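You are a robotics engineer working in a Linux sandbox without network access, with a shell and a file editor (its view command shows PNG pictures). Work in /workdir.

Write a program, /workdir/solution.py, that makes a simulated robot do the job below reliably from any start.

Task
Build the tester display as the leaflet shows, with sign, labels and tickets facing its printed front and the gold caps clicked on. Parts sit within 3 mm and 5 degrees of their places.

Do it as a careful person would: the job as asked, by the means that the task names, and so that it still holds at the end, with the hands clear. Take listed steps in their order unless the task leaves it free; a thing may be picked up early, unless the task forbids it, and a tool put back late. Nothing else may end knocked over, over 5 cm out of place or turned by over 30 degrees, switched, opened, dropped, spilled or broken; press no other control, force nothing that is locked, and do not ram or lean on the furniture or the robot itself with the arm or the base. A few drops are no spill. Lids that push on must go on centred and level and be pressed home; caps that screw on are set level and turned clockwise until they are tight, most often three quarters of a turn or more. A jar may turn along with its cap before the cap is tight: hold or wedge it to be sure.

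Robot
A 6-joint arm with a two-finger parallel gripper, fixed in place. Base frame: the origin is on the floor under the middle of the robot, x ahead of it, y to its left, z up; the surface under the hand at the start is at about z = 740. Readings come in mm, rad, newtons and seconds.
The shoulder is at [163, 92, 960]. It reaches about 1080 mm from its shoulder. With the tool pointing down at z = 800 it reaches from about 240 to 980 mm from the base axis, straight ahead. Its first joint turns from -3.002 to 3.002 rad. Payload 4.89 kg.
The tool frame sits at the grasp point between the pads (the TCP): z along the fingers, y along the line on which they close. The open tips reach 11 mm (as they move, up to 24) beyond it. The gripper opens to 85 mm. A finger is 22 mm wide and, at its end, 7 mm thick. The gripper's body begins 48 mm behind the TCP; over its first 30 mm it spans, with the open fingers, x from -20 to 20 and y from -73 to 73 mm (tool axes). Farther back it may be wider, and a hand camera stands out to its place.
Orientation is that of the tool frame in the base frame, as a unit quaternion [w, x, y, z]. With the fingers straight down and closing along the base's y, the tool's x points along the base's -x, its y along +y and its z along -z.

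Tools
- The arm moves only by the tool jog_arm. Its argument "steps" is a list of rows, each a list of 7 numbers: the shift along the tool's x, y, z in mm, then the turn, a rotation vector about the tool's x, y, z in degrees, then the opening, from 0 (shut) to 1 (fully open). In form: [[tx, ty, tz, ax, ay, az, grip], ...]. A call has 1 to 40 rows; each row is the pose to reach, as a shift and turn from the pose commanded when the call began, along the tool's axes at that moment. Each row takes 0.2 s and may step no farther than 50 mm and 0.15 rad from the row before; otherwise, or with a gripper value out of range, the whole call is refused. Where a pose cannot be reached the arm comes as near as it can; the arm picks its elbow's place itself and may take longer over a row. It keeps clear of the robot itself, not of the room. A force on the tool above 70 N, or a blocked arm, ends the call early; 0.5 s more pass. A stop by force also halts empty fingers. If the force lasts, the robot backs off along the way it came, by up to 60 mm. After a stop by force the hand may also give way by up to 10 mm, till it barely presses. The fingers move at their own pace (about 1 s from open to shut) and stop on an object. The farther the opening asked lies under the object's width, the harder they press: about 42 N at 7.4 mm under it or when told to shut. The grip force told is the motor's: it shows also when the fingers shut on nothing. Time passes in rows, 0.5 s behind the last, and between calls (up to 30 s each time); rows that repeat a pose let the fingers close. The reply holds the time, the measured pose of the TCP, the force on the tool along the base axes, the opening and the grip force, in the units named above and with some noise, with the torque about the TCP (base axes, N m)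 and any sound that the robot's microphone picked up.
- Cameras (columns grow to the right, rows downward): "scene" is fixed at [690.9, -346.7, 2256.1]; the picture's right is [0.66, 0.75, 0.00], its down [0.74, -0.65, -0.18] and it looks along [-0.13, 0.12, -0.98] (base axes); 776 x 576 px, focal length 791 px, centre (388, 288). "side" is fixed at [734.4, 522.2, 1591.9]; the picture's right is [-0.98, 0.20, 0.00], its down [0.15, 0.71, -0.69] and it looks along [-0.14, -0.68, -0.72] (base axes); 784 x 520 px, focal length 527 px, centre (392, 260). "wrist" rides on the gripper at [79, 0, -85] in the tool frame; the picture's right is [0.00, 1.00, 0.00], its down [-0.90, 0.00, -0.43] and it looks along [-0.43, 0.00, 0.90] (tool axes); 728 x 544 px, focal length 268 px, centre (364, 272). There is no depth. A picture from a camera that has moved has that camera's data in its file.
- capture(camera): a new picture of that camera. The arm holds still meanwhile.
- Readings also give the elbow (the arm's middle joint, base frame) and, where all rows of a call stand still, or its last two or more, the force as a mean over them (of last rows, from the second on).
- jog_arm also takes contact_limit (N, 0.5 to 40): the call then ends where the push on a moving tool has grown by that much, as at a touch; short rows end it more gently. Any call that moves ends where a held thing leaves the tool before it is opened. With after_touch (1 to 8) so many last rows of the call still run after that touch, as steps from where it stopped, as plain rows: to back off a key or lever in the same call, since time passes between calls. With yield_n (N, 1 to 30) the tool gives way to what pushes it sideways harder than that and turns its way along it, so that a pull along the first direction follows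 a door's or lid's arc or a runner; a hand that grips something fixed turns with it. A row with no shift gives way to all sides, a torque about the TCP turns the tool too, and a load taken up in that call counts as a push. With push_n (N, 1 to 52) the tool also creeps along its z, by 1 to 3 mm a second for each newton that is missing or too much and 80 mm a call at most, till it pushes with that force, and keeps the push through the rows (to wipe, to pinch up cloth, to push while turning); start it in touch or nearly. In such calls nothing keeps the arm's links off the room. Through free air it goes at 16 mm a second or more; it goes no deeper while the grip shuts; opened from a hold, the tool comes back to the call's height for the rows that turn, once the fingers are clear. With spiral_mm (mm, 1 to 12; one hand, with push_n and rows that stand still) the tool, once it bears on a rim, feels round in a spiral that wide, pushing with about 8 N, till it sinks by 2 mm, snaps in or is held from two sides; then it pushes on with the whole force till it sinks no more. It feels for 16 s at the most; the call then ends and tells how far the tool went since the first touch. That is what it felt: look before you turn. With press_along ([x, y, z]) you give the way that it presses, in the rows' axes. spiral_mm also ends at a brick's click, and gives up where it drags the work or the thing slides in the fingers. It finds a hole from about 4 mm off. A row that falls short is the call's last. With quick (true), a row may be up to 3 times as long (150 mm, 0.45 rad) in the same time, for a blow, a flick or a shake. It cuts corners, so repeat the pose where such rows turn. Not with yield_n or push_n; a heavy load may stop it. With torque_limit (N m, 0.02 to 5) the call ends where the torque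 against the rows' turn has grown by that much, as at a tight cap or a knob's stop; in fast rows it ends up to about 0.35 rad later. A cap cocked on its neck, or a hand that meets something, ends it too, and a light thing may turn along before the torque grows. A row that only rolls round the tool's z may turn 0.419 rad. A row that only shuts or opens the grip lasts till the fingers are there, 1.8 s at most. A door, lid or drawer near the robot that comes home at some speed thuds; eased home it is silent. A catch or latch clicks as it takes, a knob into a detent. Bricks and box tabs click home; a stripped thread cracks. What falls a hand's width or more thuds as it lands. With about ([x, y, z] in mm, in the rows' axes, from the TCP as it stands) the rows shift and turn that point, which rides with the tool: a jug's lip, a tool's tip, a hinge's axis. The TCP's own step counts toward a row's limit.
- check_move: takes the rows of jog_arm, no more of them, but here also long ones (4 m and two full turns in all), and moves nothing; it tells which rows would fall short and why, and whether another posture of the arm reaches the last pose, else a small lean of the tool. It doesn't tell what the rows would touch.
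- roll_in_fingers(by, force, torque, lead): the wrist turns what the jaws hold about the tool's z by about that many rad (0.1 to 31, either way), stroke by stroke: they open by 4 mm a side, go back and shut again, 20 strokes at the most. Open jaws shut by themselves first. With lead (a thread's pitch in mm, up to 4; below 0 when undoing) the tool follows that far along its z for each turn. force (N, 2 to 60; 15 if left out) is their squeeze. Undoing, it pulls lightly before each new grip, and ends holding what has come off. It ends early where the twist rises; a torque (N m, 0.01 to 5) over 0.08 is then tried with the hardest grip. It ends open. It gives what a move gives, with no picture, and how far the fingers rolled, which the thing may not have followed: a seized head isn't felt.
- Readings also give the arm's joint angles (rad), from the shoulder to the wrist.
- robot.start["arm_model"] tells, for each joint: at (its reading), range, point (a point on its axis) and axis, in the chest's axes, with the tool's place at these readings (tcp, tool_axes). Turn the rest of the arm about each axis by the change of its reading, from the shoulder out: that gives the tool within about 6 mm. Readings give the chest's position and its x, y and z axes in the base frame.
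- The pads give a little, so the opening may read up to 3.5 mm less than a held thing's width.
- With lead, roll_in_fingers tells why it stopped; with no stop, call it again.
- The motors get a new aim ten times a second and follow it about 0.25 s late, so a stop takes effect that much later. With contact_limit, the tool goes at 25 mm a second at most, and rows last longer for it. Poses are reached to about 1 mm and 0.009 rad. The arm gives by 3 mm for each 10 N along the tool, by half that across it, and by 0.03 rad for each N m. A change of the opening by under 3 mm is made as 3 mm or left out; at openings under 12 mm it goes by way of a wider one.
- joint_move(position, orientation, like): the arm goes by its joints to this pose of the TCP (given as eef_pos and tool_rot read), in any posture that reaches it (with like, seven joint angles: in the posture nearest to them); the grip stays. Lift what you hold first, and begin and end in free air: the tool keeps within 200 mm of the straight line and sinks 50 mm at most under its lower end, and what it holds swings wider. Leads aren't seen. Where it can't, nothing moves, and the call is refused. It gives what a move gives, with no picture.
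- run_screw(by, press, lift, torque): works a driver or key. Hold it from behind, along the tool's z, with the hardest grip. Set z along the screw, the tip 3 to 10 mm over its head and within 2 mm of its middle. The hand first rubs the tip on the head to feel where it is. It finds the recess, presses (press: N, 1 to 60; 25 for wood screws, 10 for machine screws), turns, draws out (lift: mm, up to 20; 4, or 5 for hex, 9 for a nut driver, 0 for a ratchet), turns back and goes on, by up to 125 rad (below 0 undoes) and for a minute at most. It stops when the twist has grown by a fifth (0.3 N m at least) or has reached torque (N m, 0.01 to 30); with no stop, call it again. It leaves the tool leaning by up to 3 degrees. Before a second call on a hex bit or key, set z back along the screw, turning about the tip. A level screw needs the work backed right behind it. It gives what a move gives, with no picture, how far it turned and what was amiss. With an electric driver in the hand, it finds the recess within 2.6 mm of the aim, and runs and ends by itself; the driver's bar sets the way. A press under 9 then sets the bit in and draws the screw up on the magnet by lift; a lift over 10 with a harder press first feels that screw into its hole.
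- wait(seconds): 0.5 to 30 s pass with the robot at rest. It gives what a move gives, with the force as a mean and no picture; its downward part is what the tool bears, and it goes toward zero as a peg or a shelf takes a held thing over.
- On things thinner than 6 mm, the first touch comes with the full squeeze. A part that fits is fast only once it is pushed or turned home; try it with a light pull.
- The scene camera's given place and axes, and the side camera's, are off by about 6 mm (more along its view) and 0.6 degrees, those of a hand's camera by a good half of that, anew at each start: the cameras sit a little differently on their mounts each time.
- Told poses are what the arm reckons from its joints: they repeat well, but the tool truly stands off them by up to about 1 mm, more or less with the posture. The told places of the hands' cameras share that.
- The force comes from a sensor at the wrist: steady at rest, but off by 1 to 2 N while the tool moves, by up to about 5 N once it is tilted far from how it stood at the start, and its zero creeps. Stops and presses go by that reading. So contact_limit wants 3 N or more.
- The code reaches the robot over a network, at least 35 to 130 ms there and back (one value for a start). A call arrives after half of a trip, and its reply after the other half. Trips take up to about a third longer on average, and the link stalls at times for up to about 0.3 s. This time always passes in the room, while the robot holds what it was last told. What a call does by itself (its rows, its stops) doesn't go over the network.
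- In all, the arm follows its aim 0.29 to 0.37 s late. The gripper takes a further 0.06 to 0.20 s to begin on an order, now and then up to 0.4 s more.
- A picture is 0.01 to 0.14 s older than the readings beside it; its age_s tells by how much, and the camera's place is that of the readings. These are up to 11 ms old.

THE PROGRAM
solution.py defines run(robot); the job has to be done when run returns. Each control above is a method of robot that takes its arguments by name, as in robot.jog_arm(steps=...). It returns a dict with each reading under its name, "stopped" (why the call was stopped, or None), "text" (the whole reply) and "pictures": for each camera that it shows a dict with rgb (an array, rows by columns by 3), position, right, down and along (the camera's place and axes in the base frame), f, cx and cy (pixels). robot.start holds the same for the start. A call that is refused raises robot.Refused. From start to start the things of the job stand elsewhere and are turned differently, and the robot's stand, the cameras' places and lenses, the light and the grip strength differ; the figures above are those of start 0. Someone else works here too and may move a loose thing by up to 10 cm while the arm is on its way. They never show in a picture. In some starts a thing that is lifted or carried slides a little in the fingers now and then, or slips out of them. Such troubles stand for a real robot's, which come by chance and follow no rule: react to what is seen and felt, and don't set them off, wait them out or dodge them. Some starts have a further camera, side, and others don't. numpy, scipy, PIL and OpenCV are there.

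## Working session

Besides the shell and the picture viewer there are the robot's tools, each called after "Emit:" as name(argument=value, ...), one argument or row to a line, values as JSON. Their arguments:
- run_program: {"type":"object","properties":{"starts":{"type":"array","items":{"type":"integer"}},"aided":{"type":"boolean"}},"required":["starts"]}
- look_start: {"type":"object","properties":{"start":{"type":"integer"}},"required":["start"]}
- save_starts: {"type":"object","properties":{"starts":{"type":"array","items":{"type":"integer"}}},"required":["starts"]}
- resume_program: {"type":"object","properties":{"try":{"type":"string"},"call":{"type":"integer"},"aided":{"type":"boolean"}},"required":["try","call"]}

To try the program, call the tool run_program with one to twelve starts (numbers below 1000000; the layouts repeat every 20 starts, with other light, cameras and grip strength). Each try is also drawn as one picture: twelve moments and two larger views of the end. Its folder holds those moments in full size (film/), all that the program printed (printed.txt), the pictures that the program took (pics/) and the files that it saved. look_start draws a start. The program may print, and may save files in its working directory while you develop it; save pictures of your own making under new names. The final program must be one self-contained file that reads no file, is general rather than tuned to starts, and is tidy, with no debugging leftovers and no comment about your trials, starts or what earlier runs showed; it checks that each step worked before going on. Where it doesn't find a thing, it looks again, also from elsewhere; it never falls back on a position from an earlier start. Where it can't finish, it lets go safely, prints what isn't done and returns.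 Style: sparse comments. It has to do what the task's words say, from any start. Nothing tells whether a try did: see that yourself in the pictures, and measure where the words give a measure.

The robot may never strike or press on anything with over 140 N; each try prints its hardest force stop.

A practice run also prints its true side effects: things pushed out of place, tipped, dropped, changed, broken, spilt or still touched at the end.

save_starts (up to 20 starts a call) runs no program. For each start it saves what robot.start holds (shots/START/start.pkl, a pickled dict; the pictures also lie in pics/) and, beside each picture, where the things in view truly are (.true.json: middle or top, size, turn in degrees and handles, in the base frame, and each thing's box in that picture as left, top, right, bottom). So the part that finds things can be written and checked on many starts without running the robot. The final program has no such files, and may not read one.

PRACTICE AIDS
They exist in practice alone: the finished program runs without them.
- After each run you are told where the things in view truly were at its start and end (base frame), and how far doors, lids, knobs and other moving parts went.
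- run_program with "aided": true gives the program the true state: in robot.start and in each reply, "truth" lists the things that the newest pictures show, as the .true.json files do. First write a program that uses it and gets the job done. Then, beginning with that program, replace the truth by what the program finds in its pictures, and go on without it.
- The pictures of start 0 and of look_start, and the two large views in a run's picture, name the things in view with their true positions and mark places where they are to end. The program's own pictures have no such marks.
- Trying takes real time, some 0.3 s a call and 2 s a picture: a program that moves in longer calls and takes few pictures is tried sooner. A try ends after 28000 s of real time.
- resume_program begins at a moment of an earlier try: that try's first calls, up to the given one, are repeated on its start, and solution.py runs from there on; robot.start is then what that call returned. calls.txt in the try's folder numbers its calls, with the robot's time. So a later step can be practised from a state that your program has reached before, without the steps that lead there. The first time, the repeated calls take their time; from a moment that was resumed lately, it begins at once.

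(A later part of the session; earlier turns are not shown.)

View /workdir/m_scene0.png

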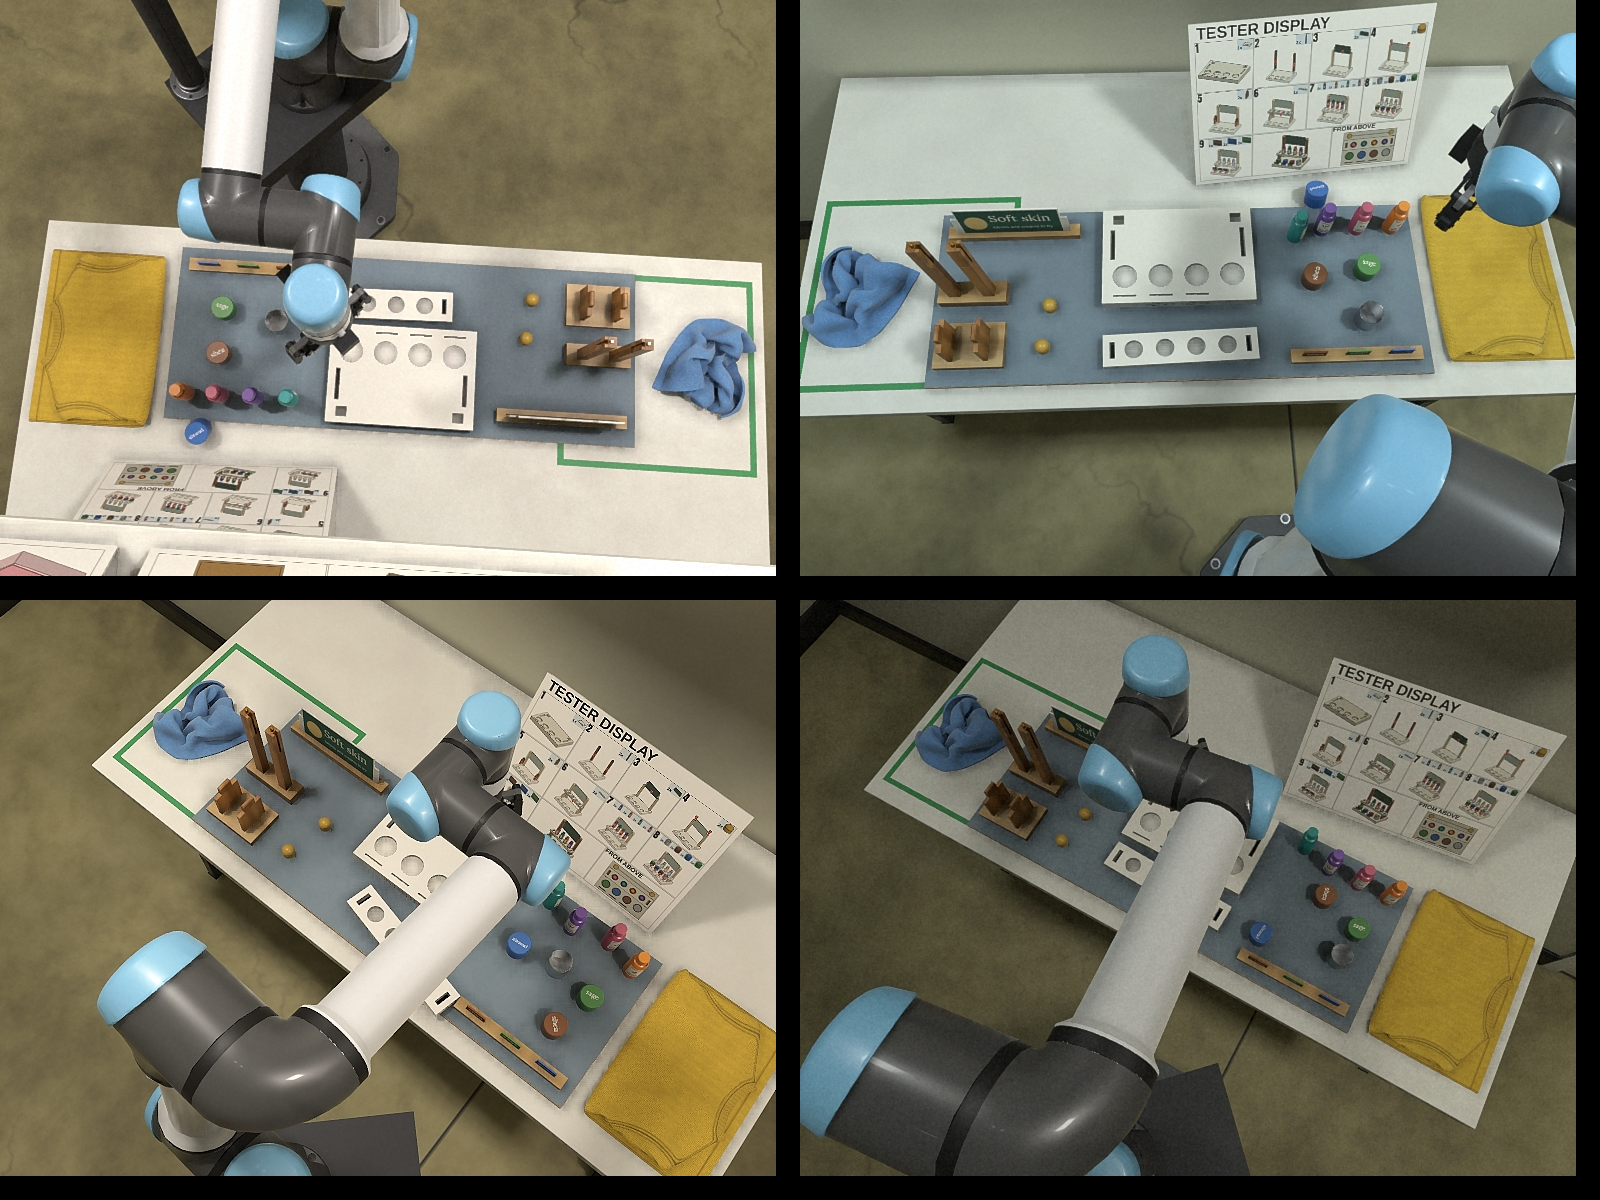

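View /workdir/m_scene1.png

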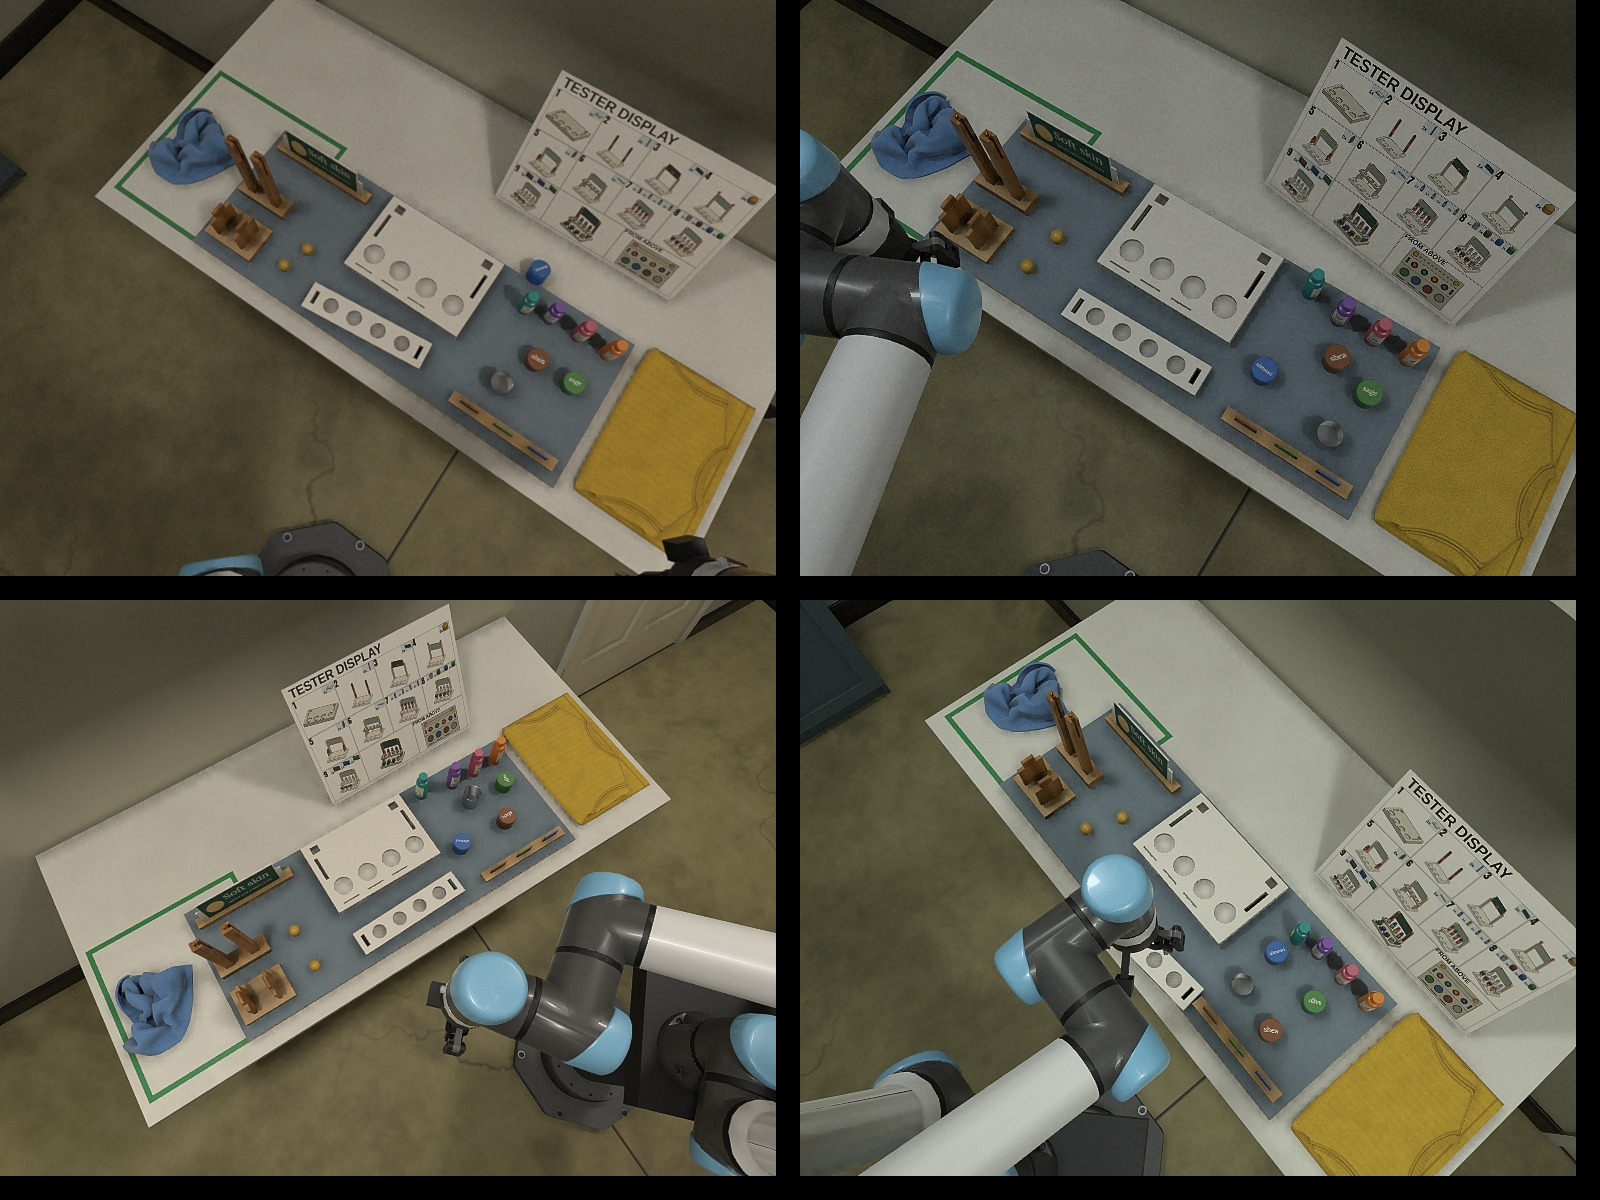

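View /workdir/m_scene2.png

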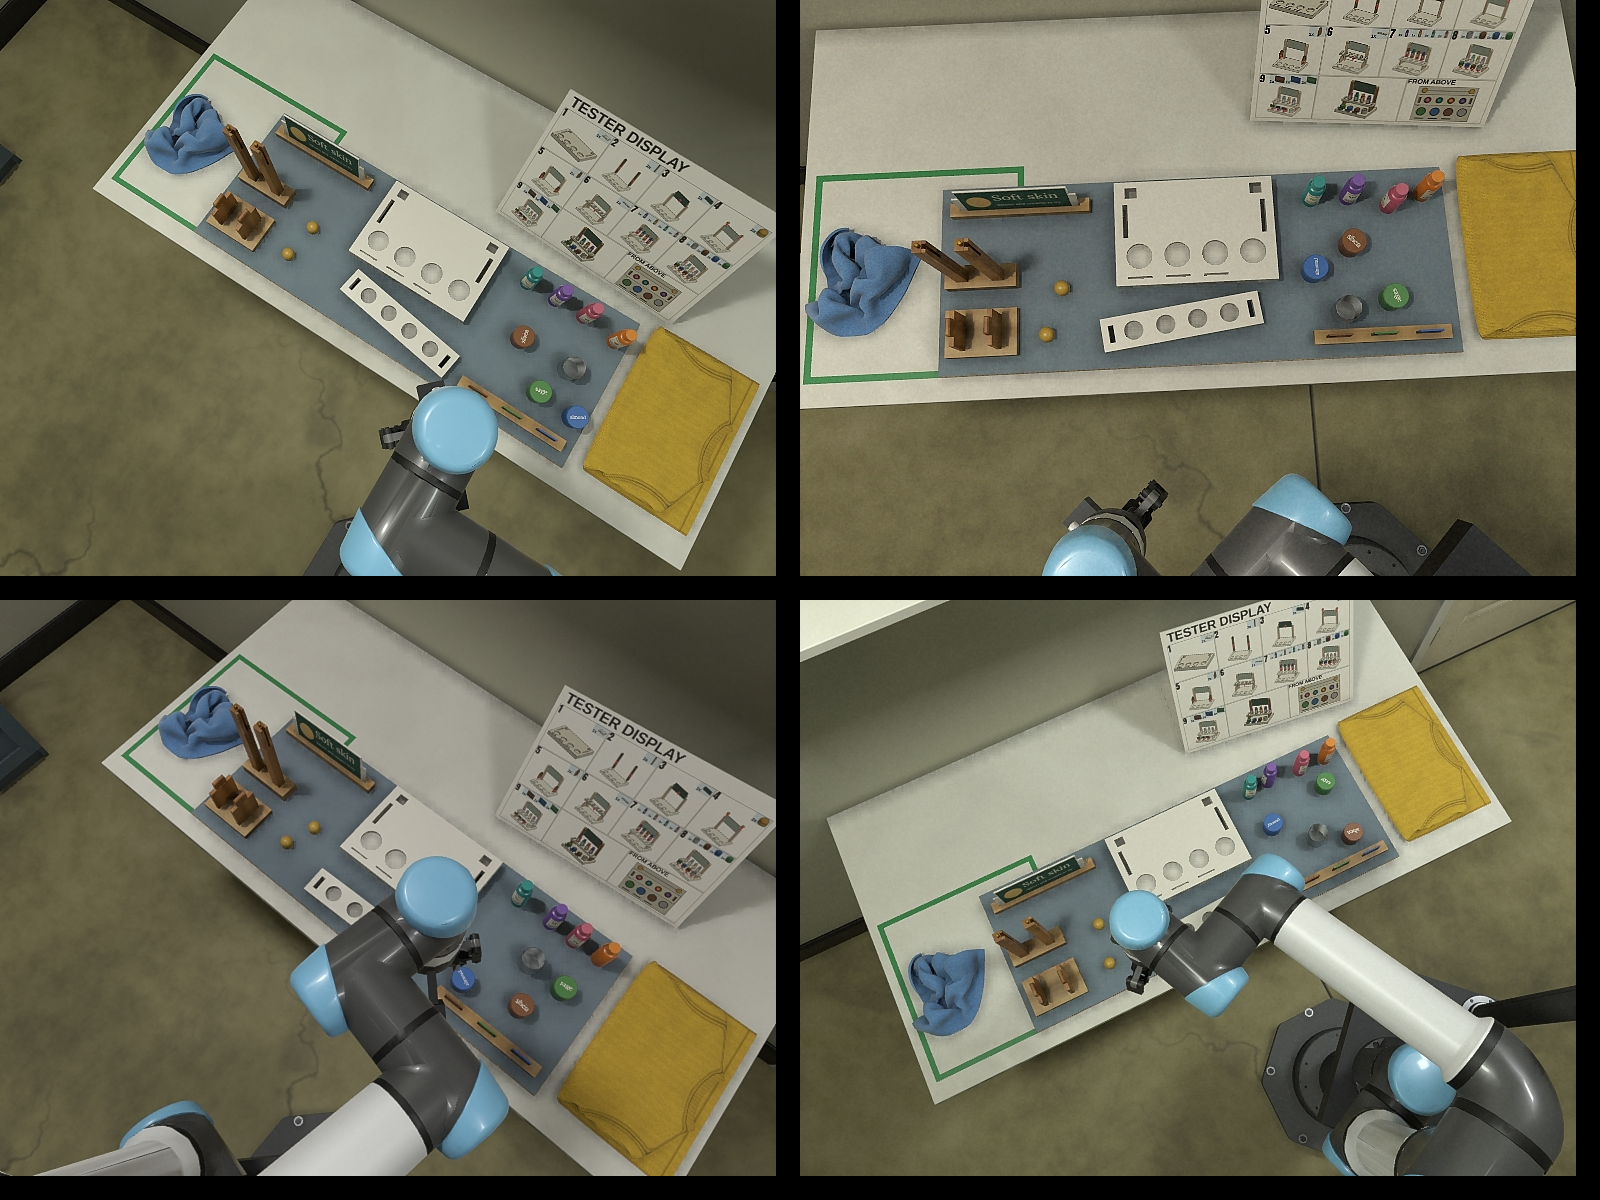

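View /workdir/m_scene3.png

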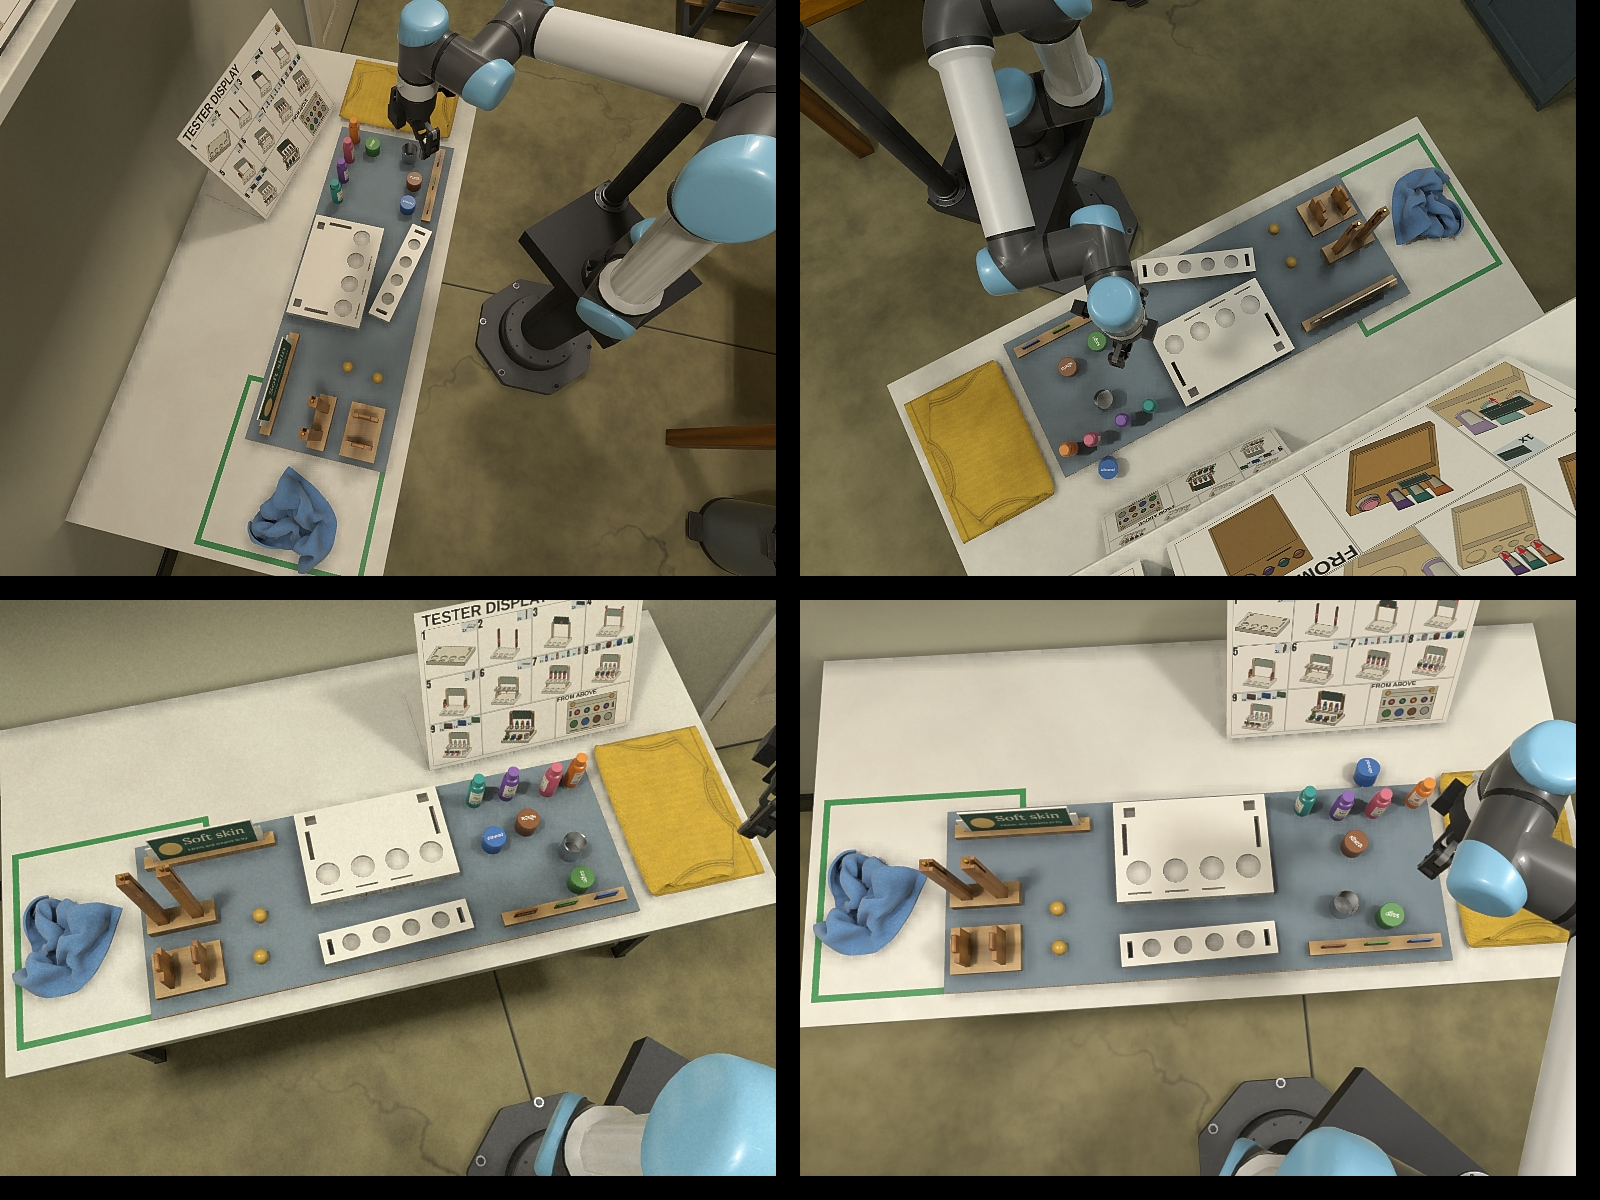

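View /workdir/m_scene4.png

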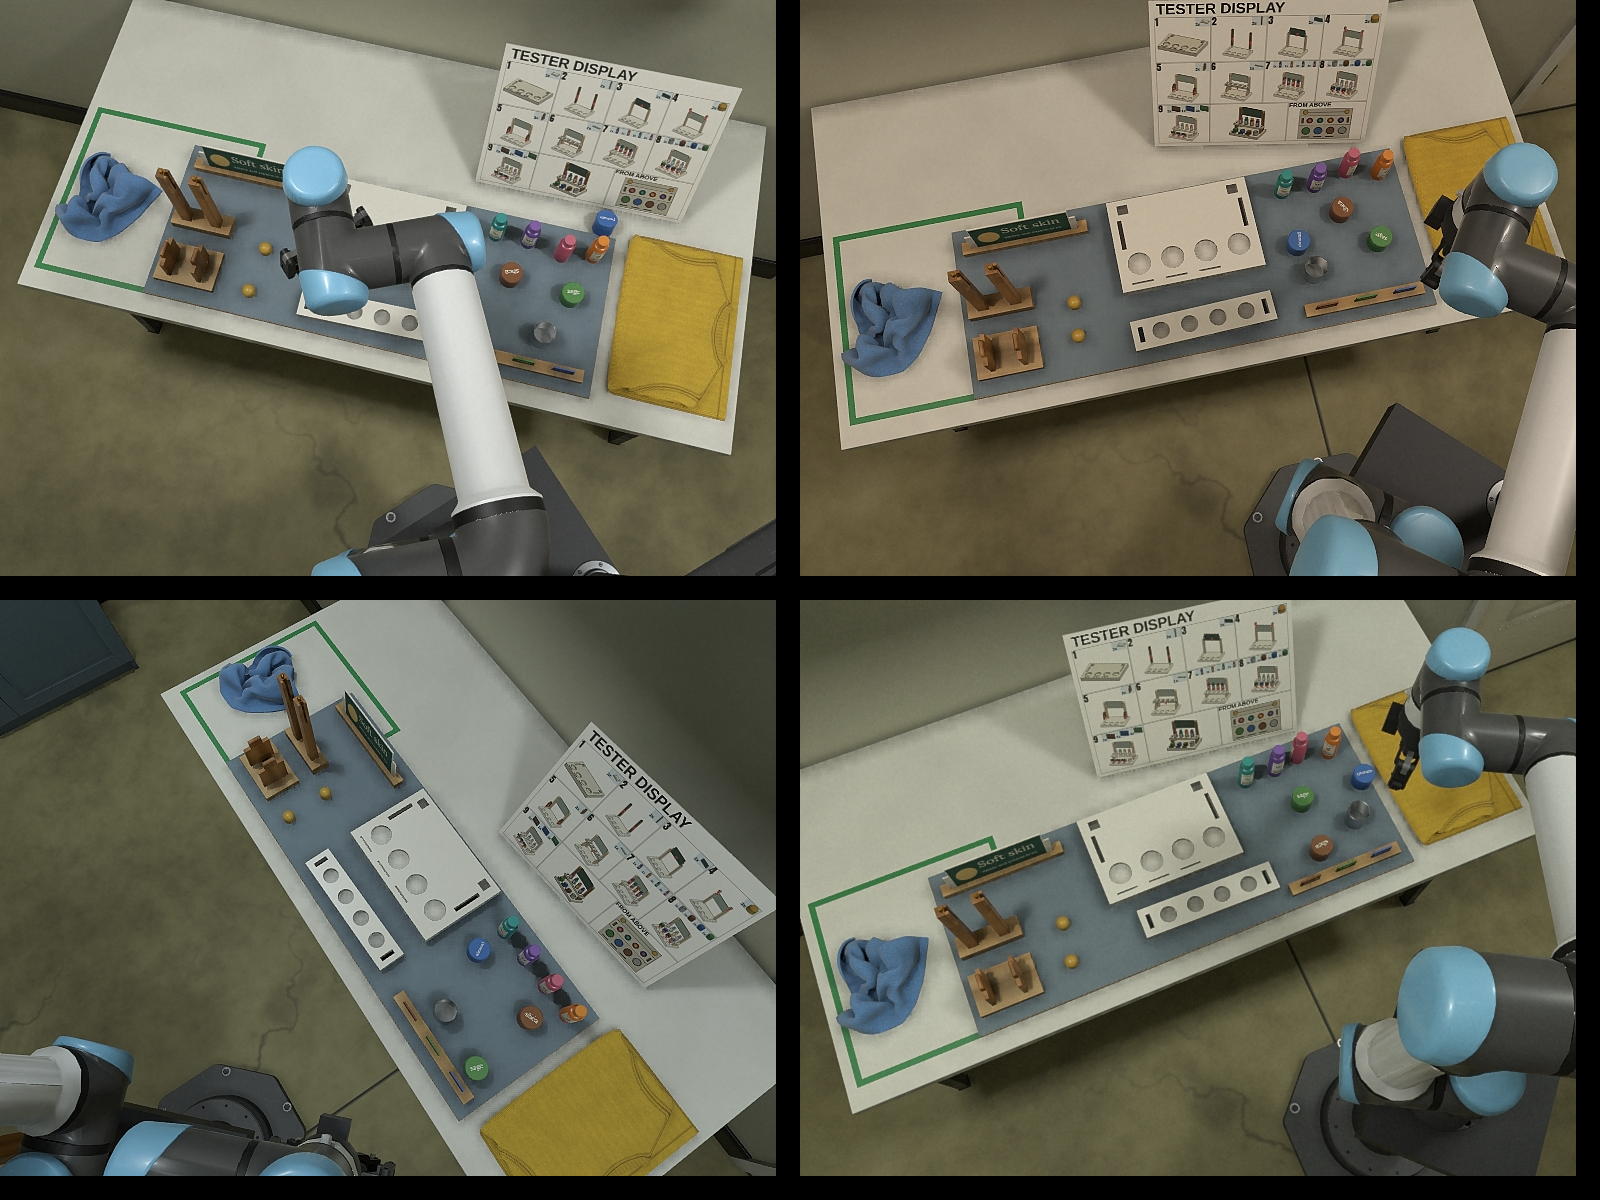

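```bash
cd /workdir; python3 -c "
import json,numpy as np
for s in range(20):
    th={}
    for c in ['scene','side','wrist']:
        for t in json.load(open(f'shots/{s}/pics/000_{c}.true.json'))['things']:
            th[(t['name'],tuple(t['centre']))]=t
    T=list(th.values())
    sg=[t for t in T if t['name']=='header sign'][0]
    yaw=np.radians(sg['yaw']+180); o=np.array(sg['centre'][:2])
    R=np.array([[np.cos(yaw),np.sin(yaw)],[-np.sin(yaw),np.cos(yaw)]])
    print(s,'sign',sg['centre'],sg['yaw'],sg['tilt'],sg['foot_top_z'], len(T))
    print('   ','; '.join(f\"{t['name'].split()[0][:3]}{t['name'].split()[-1][:3]} {np.round(-R@(np.array(t['centre'][:2])-o)).astype(int).tolist()} y{int(t['yaw']-sg['yaw'])} t{t['tilt']}\" for t in sorted(T,key=lambda t:t['name']) if s<4 or 'ticket' not in t['name']))
names=set()
"
python3 -c "
from PIL import Image
a=Image.open('/workdir/shots/1/pics/000_scene.png').crop((380,0,650,195)).resize((1350,975),Image.LANCZOS); a.save('/workdir/z.png')"
```

```text
0 sign [873.0, -78.0, 797.0] -135.0 3 [753.0, 841.0] 16
    blupot [668, 62] y216 t15; blutic [680, -252] y0 t0; bropot [643, -83] y211 t0; brotic [530, -252] y0 t0; disshe [345, -195] y1 t0; grepot [643, -168] y167 t0; gretic [605, -252] y0 t0; gropos [-95, -123] y0 t0; gropos [-35, -122] y0 t0; heasig [0, 0] y0 t3; orates [700, -7] y15 t0; pintes [635, -7] y8 t0; purtes [570, -7] y-6 t0; shesup [-95, -218] y0 t0; shesup [-35, -217] y0 t0; teates [505, -7] y-12 t0
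1 sign [908.0, -113.0, 797.0] -135.0 3 [753.0, 841.0] 16
    blupot [565, 60] y197 t17; blutic [680, -252] y0 t0; bropot [543, -109] y71 t0; brotic [530, -252] y0 t0; disshe [300, -232] y1 t0; grepot [640, -94] y-14 t0; gretic [605, -252] y0 t0; gropos [-95, -122] y0 t0; gropos [-35, -122] y0 t0; heasig [0, 0] y0 t3; orates [700, -7] y15 t0; pintes [635, -7] y8 t0; purtes [570, -7] y-6 t0; shesup [-95, -216] y0 t0; shesup [-35, -217] y0 t0; teates [519, -20] y74 t0
2 sign [873.0, -149.0, 797.0] -135.0 3 [753.0, 841.0] 16
    blupot [515, -103] y4 t0; blutic [680, -252] y0 t0; bropot [649, -184] y315 t0; brotic [530, -252] y0 t0; disshe [353, -238] y166 t0; grepot [670, -103] y7 t0; gretic [605, -252] y0 t0; gropos [-95, -123] y0 t0; gropos [-35, -123] y0 t0; heasig [0, 0] y0 t3; orates [700, -7] y15 t0; pintes [641, 11] y52 t0; purtes [570, -7] y-6 t0; shesup [-95, -218] y0 t0; shesup [-35, -218] y0 t0; teates [511, 11] y99 t0
3 sign [873.0, -149.0, 797.0] -135.0 3 [753.0, 841.0] 16
    blupot [509, -202] y263 t0; blutic [680, -253] y0 t0; bropot [586, -71] y280 t0; brotic [530, -252] y0 t0; disshe [300, -202] y-2 t0; grepot [670, -103] y7 t0; gretic [605, -253] y0 t0; gropos [-95, -123] y0 t0; gropos [-35, -122] y0 t0; heasig [0, 0] y0 t3; orates [700, -7] y15 t0; pintes [636, -8] y8 t0; purtes [571, -8] y-6 t0; shesup [-95, -218] y0 t0; shesup [-35, -218] y0 t0; teates [507, 11] y205 t0
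4 sign [979.0, -255.0, 797.0] -135.0 3 [753.0, 841.0] 16
    blupot [502, 58] y57 t17; bropot [590, -103] y6 t0; disshe [274, -232] y6 t0; grepot [670, -103] y7 t0; gropos [-95, -122] y0 t0; gropos [-35, -122] y0 t0; heasig [0, 0] y0 t3; orates [700, -7] y15 t0; pintes [635, -7] y8 t0; purtes [571, -8] y-6 t0; shesup [-95, -218] y0 t0; shesup [-35, -217] y0 t0; teates [518, -18] y34 t0
5 sign [908.0, -255.0, 797.0] -135.0 3 [753.0, 841.0] 16
    blupot [509, -161] y-6 t0; bropot [599, -78] y50 t0; disshe [300, -232] y2 t0; grepot [670, -103] y7 t0; gropos [-95, -122] y0 t0; gropos [-35, -122] y0 t0; heasig [0, 0] y0 t3; orates [700, -7] y15 t0; pintes [635, -7] y8 t0; purtes [570, -7] y-6 t0; shesup [-95, -217] y0 t0; shesup [-35, -218] y0 t0; teates [503, 8] y71 t0
6 sign [1050.0, -113.0, 797.0] -135.0 3 [753.0, 841.0] 16
    blupot [492, -158] y144 t0; bropot [620, -161] y182 t0; disshe [301, -233] y2 t0; grepot [675, -78] y266 t0; gropos [-94, -122] y0 t0; gropos [-35, -122] y0 t0; heasig [0, 0] y0 t3; orates [701, -8] y15 t0; pintes [636, -8] y8 t0; purtes [571, -8] y-6 t0; shesup [-94, -217] y0 t0; shesup [-35, -217] y0 t0; teates [491, 10] y288 t0
7 sign [908.0, -113.0, 797.0] -135.0 3 [753.0, 841.0] 16
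    blupot [520, -77] y68 t0; bropot [621, -184] y42 t0; disshe [354, -270] y6 t0; grepot [634, -86] y216 t0; gropos [-95, -122] y0 t0; gropos [-35, -122] y0 t0; heasig [0, 0] y0 t3; orates [700, -7] y15 t0; pintes [635, -7] y8 t0; purtes [570, -7] y-6 t0; shesup [-95, -216] y0 t0; shesup [-35, -217] y0 t0; teates [522, -20] y275 t0
8 sign [1049.0, -114.0, 797.0] -135.0 3 [753.0, 841.0] 16
    blupot [709, -194] y31 t0; bropot [549, -115] y102 t0; disshe [328, -221] y-9 t0; grepot [629, -190] y11 t0; gropos [-95, -122] y0 t0; gropos [-36, -122] y0 t0; heasig [0, 0] y0 t3; orates [709, -19] y-19 t0; pintes [634, -8] y8 t0; purtes [569, -8] y-6 t0; shesup [-95, -217] y0 t0; shesup [-36, -217] y0 t0; teates [504, -8] y-12 t0
9 sign [1049.0, -114.0, 797.0] -135.0 3 [753.0, 841.0] 16
    blupot [498, -137] y90 t0; bropot [565, -95] y313 t0; disshe [269, -216] y188 t0; grepot [625, -192] y288 t0; gropos [-95, -122] y0 t0; gropos [-36, -122] y0 t0; heasig [0, 0] y0 t3; orates [699, -8] y15 t0; pintes [639, -26] y257 t0; purtes [569, -8] y-6 t0; shesup [-95, -217] y0 t0; shesup [-36, -217] y0 t0; teates [504, -8] y-12 t0
10 sign [943.0, -149.0, 797.0] -135.0 3 [753.0, 841.0] 16
    blupot [516, -209] y155 t0; bropot [627, -179] y-4 t0; disshe [300, -232] y2 t0; grepot [670, -103] y7 t0; gropos [-95, -122] y0 t0; gropos [-36, -122] y0 t0; heasig [0, 0] y0 t3; orates [692, -6] y182 t0; pintes [635, -7] y8 t0; purtes [579, -5] y30 t0; shesup [-95, -217] y0 t0; shesup [-36, -217] y0 t0; teates [505, -7] y-12 t0
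11 sign [873.0, -149.0, 797.0] -135.0 3 [753.0, 841.0] 16
    blupot [515, -103] y4 t0; bropot [662, -199] y170 t0; disshe [267, -233] y182 t0; grepot [666, -68] y125 t0; gropos [-95, -123] y0 t0; gropos [-35, -123] y0 t0; heasig [0, 0] y0 t3; orates [700, -7] y15 t0; pintes [635, -7] y8 t0; purtes [557, -1] y255 t0; shesup [-95, -218] y0 t0; shesup [-35, -218] y0 t0; teates [505, -7] y-12 t0
12 sign [873.0, -219.0, 797.0] -135.0 3 [753.0, 841.0] 16
    blupot [520, -197] y262 t0; bropot [595, -199] y90 t0; disshe [334, -220] y-12 t0; grepot [677, -64] y-13 t0; gropos [-94, -122] y0 t0; gropos [-35, -122] y0 t0; heasig [0, 0] y0 t3; orates [700, -7] y15 t0; pintes [635, -7] y8 t0; purtes [570, -7] y-6 t0; shesup [-94, -217] y0 t0; shesup [-35, -217] y0 t0; teates [505, -7] y-12 t0
13 sign [873.0, -149.0, 797.0] -135.0 3 [753.0, 841.0] 16
    blupot [644, 66] y150 t12; bropot [627, -168] y6 t0; disshe [268, -241] y-21 t0; grepot [545, -189] y277 t0; gropos [-95, -123] y0 t0; gropos [-35, -123] y0 t0; heasig [0, 0] y0 t3; orates [700, -7] y15 t0; pintes [646, -3] y217 t0; purtes [570, -7] y-6 t0; shesup [-95, -218] y0 t0; shesup [-35, -218] y0 t0; teates [505, -7] y-12 t0
14 sign [979.0, -113.0, 797.0] -135.0 3 [753.0, 841.0] 16
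    blupot [515, -103] y4 t0; bropot [586, -81] y179 t0; disshe [301, -233] y2 t0; grepot [646, -214] y270 t0; gropos [-95, -122] y0 t0; gropos [-35, -122] y0 t0; heasig [0, 0] y0 t3; orates [700, -7] y15 t0; pintes [650, -16] y260 t0; purtes [570, -7] y-6 t0; shesup [-94, -217] y0 t0; shesup [-35, -217] y0 t0; teates [505, -7] y-12 t0
15 sign [873.0, -149.0, 797.0] -135.0 3 [753.0, 841.0] 16
    blupot [630, 64] y92 t14; bropot [588, -73] y311 t0; disshe [301, -233] y1 t0; grepot [633, -207] y164 t0; gropos [-95, -123] y0 t0; gropos [-35, -123] y0 t0; heasig [0, 0] y0 t3; orates [712, 8] y-35 t0; pintes [635, -7] y8 t0; purtes [570, -7] y-6 t0; shesup [-95, -218] y0 t0; shesup [-35, -218] y0 t0; teates [506, 6] y281 t0
16 sign [908.0, -43.0, 797.0] -135.0 3 [753.0, 841.0] 16
    blupot [710, 62] y3 t15; bropot [549, -91] y199 t0; disshe [300, -232] y1 t0; grepot [670, -103] y7 t0; gropos [-95, -122] y0 t0; gropos [-35, -123] y0 t0; heasig [0, 0] y0 t3; orates [699, -8] y15 t0; pintes [639, -21] y156 t0; purtes [570, -7] y-6 t0; shesup [-95, -217] y0 t0; shesup [-35, -218] y0 t0; teates [505, -7] y-12 t0
17 sign [908.0, -113.0, 797.0] -135.0 3 [753.0, 841.0] 16
    blupot [507, -121] y78 t0; bropot [605, -73] y120 t0; disshe [300, -232] y2 t0; grepot [661, -145] y140 t0; gropos [-95, -122] y0 t0; gropos [-35, -122] y0 t0; heasig [0, 0] y0 t3; orates [700, -7] y15 t0; pintes [639, 10] y26 t0; purtes [570, -7] y-6 t0; shesup [-95, -216] y0 t0; shesup [-35, -217] y0 t0; teates [505, -7] y-12 t0
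18 sign [979.0, -255.0, 797.0] -135.0 3 [753.0, 841.0] 16
    blupot [508, -78] y118 t0; bropot [665, -74] y21 t0; disshe [301, -233] y1 t0; grepot [680, -211] y70 t0; gropos [-95, -122] y0 t0; gropos [-35, -122] y0 t0; heasig [0, 0] y0 t3; orates [700, -7] y15 t0; pintes [635, -7] y8 t0; purtes [571, -8] y-6 t0; shesup [-95, -218] y0 t0; shesup [-35, -217] y0 t0; teates [506, -8] y-12 t0
19 sign [943.0, -78.0, 797.0] -135.0 3 [753.0, 841.0] 16
    blupot [720, -95] y172 t0; bropot [576, -200] y187 t0; disshe [339, -211] y179 t0; grepot [588, -93] y-7 t0; gropos [-95, -122] y0 t0; gropos [-35, -122] y0 t0; heasig [0, 0] y0 t3; orates [687, -13] y308 t0; pintes [623, 2] y233 t0; purtes [570, -7] y-6 t0; shesup [-95, -217] y0 t0; shesup [-35, -216] y0 t0; teates [505, -7] y-12 t0
```

View /workdir/z.png

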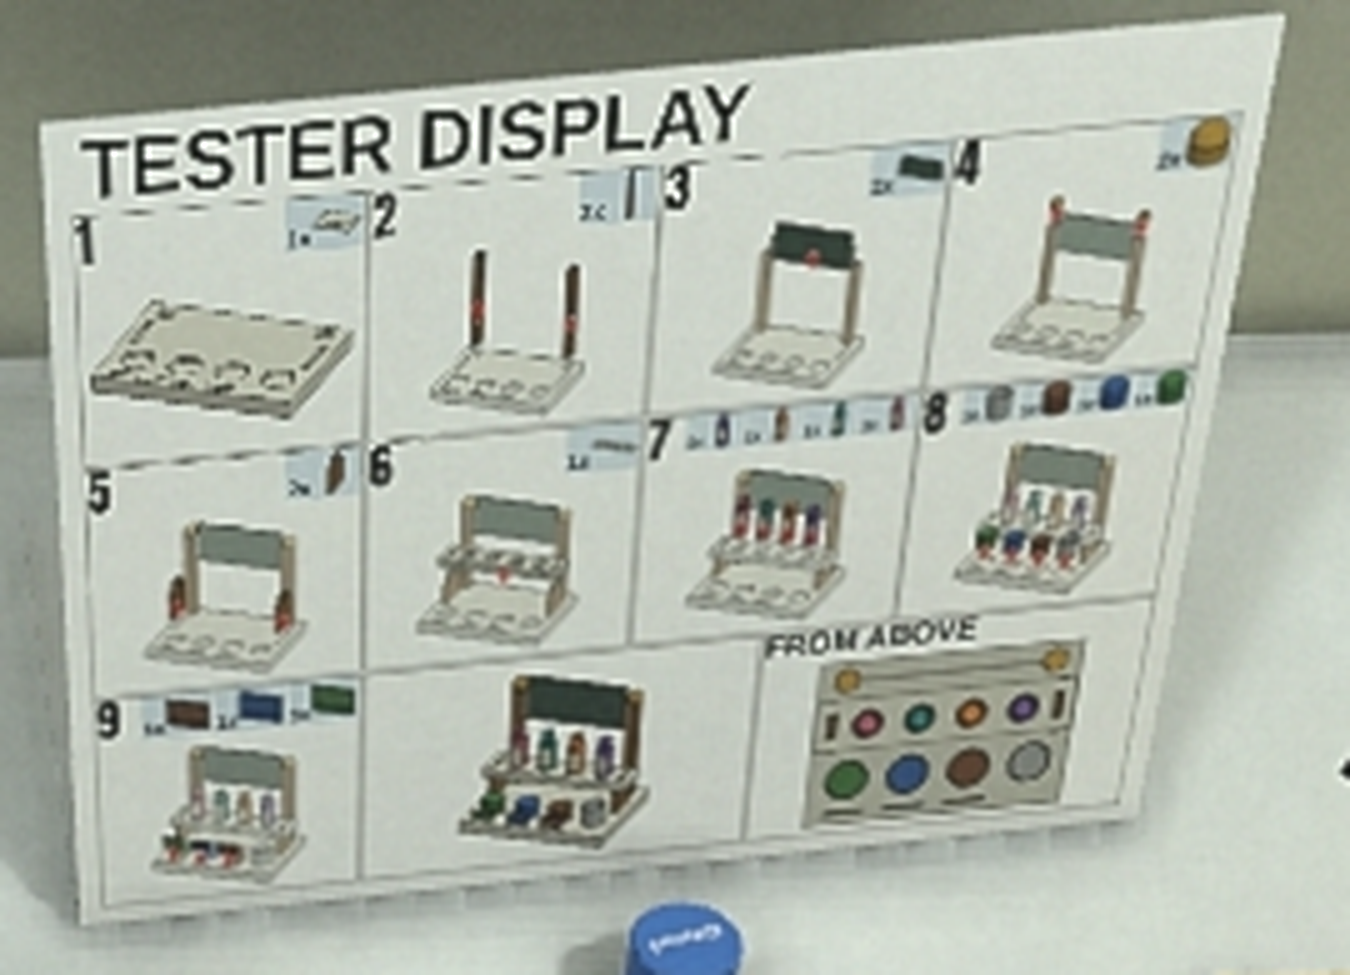

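Emit:
look_start(
  start=9,
)

```text
time: 0.0
eef_pos: [558.8, 115.4, 1025.9]
tool_rot: [0.0, 0.001, 1.0, 0.0]
force: [0.0, 0.0, 0.0]
moment: [0.0, 0.0, 0.0]
width: 85.3
grip_force: 0.1
joint angles: [-0.037, 0.047, 0.0, 1.826, 1.871, 1.571, -0.037]
elbow: [80.0, 6.0, 1385.2]
chest position: [0.2, 0.1, 959.9]
chest axes: [[1.0, -0.0002, 0.0], [0.0002, 1.0, 0.0], [0.0, 0.0, 1.0]]
pictures: runs/002_start9/pics/000_scene.png, runs/002_start9/pics/000_wrist.png, runs/002_start9/pics/000_side.png
```

```bash
cd /workdir; python3 -c "
from PIL import Image
c={0:(148,475),1:(570,146),2:(625,283),3:(645,240),4:(645,263),5:(625,280),6:(440,125),7:(648,388),8:(647,286),9:(645,103),10:(645,288),11:(520,92),12:(315,113),13:(338,513),14:(592,112),15:(607,104),16:(648,196),17:(528,121),18:(632,345),19:(455,120)}
im=Image.new('RGB',(1500,1200))
for s,(x,y) in c.items():
    a=Image.open(f'/workdir/shots/{s}/pics/000_scene.png').crop((x-50,y-50,x+50,y+50)).resize((300,300),Image.LANCZOS); im.paste(a,((s%5)*300,(s//5)*300))
im.save('z.png')"; ls; ls pics
```

```text
m_scene0.png
m_scene1.png
m_scene2.png
m_scene3.png
m_scene4.png
pics
runs
shots
start0
z.png
```

View /workdir/z.png

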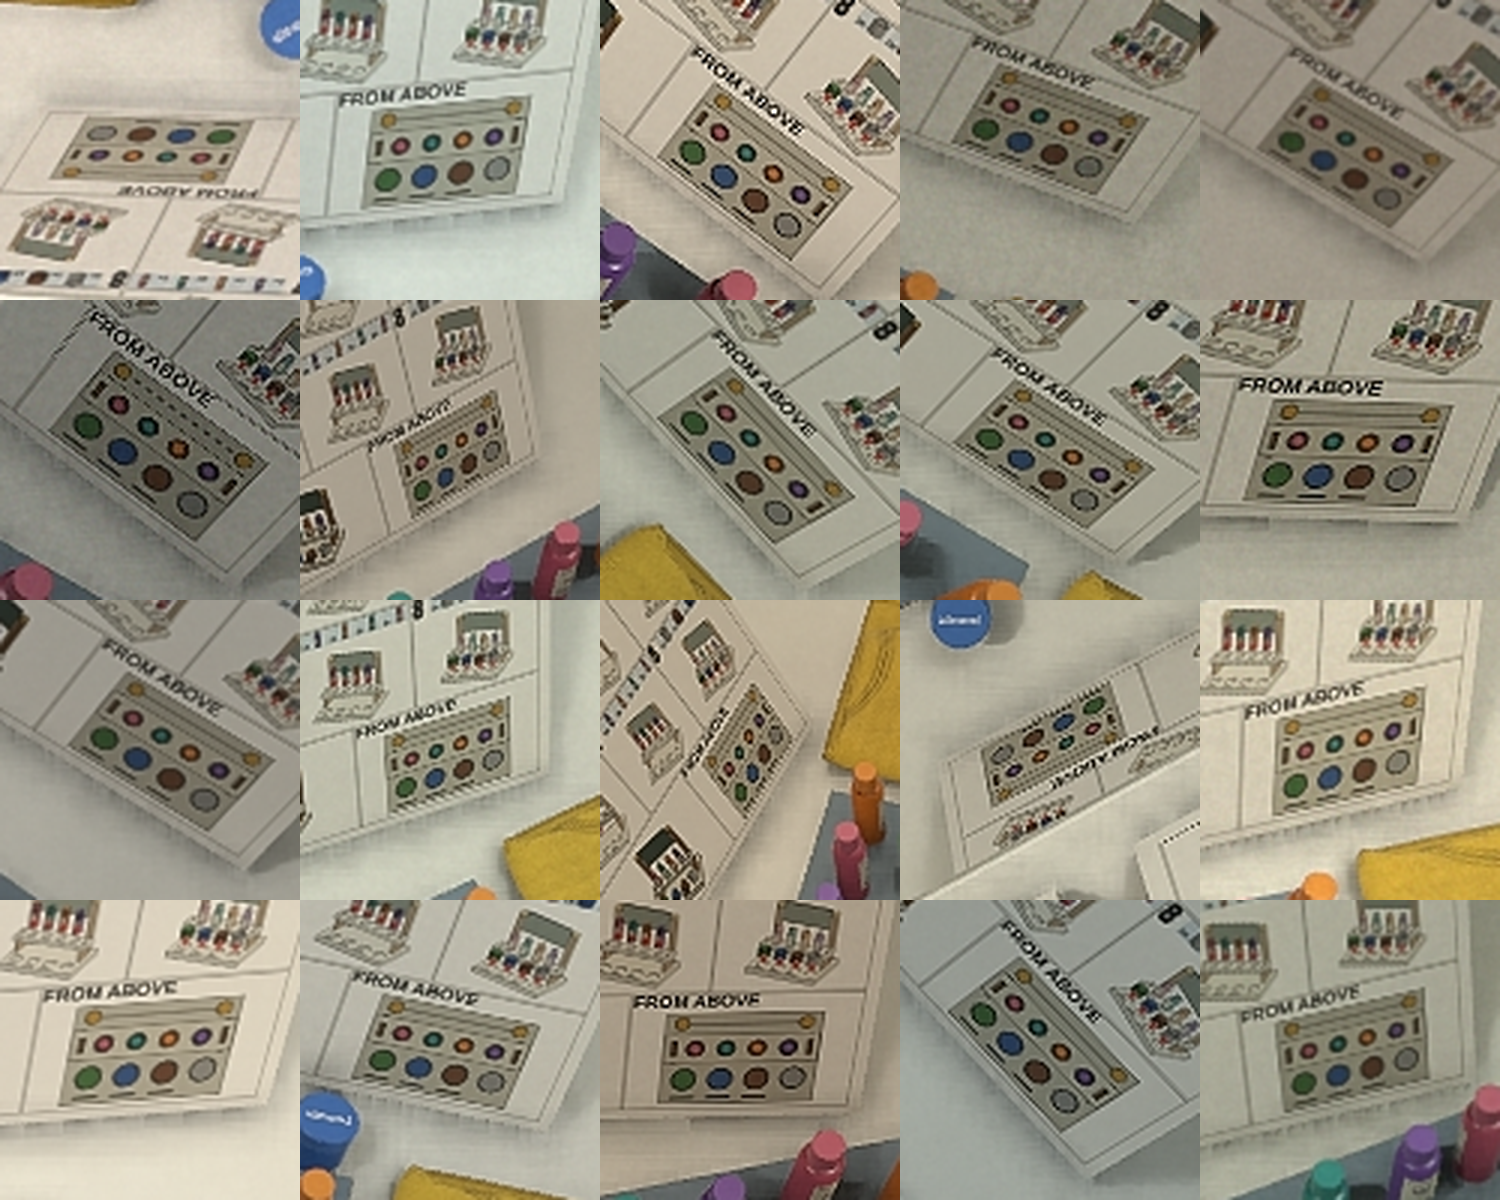

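```bash
mkdir -p /workdir/dev; cd /workdir; cat > dev/x1.py <<'EOF'
import numpy as np, pickle, os, time
from scipy.spatial.transform import Rotation as Rot
def rot(r):
    w,x,y,z=r['tool_rot']; return Rot.from_quat([x,y,z,w]).as_matrix()
def down(yaw,tilt=0):
    # yaw: direction (deg) in which the camera looks out
    R0=np.diag([-1.,1,-1])
    return Rot.from_euler('z',yaw,degrees=True).as_matrix()@R0@Rot.from_euler('y',tilt,degrees=True).as_matrix()
class A:
    def __init__(s,robot):
        s.r=robot; s.last=robot.start; s.p=np.array(s.last['eef_pos'],float); s.R=rot(s.last); s.g=1; s.log=[]
    def go(s,p,R,**k):
        p=np.array(p,float)
        d=s.R.T@(p-s.p); rv=Rot.from_matrix(s.R.T@R).as_rotvec()
        n=int(max(1,np.ceil(np.linalg.norm(d)/40),np.ceil(np.linalg.norm(rv)/0.13)))
        rows=[[*(d*i/n),*np.degrees(rv*i/n),s.g] for i in range(1,n+1)]
        s.last=s.r.jog_arm(steps=[[float(x) for x in r] for r in rows],**k); s.p=p; s.R=R
        print('go',np.round(p,1),'err',np.round(np.array(s.last['eef_pos'])-p,2),np.round(np.degrees(Rot.from_matrix(rot(s.last)@R.T).as_rotvec()),2),s.last['stopped'],s.last['joint angles'],list(s.last.get('pictures',{})),s.last['time'])
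    def snap(s,cam='wrist'):
        r=s.r.capture(camera=cam); s.log.append(r)
        print('  snap',len(s.log)-1,np.round(np.array(r['eef_pos'])-s.p,2),r['time'])
        return r
def run(robot):
    print(os.getcwd())
    a=A(robot)
    sg=[t for t in robot.start['truth'] if t['name']=='header sign'][0]
    o=np.array(sg['centre'][:2]+[0]); U=np.array([-1,-1,0])/2**.5; V=np.array([1,-1,0])/2**.5; Z=np.array([0,0,1.])
    P=lambda u,v,z:o+u*U+v*V+z*Z
    a.go([*a.p[:2],1080],a.R)
    print(a.last['text'])
    for (u,v,z,yaw,t) in [(300,-130,1000,-45,0),(300,-100,900,-45,0),(300,-100,830,-45,0),(300,-100,830,45,0),(300,-100,830,-135,0),(300,-100,830,-45,25),(300,-230,830,-45,0),(300,-230,830,-45,-25),
        (570,-120,900,-45,0),(570,-50,860,-45,-20),(600,-200,830,-45,0),(600,-260,810,-45,0),(100,-170,830,-45,0),(100,-170,800,-45,-20),(100,-170,1000,-45,0),(-65,-120,1010,-45,0),(-65,-120,1010,45,0),(-65,-120,1010,-45,25),(-65,-220,1010,-45,0),(-65,-230,880,-45,0),(-65,-230,880,45,0),(40,-230,880,45,0),(40,-230,1020,-45,0),(60,-20,900,-45,0),(60,-20,900,45,0),(60,-20,1020,-45,0)]:
        a.go(P(u,v,z),down(yaw,t)); a.snap()
    pickle.dump(a.log,open('log.pkl','wb'))
EOF
cp dev/x1.py solution.py
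```

```text
(no output)
```

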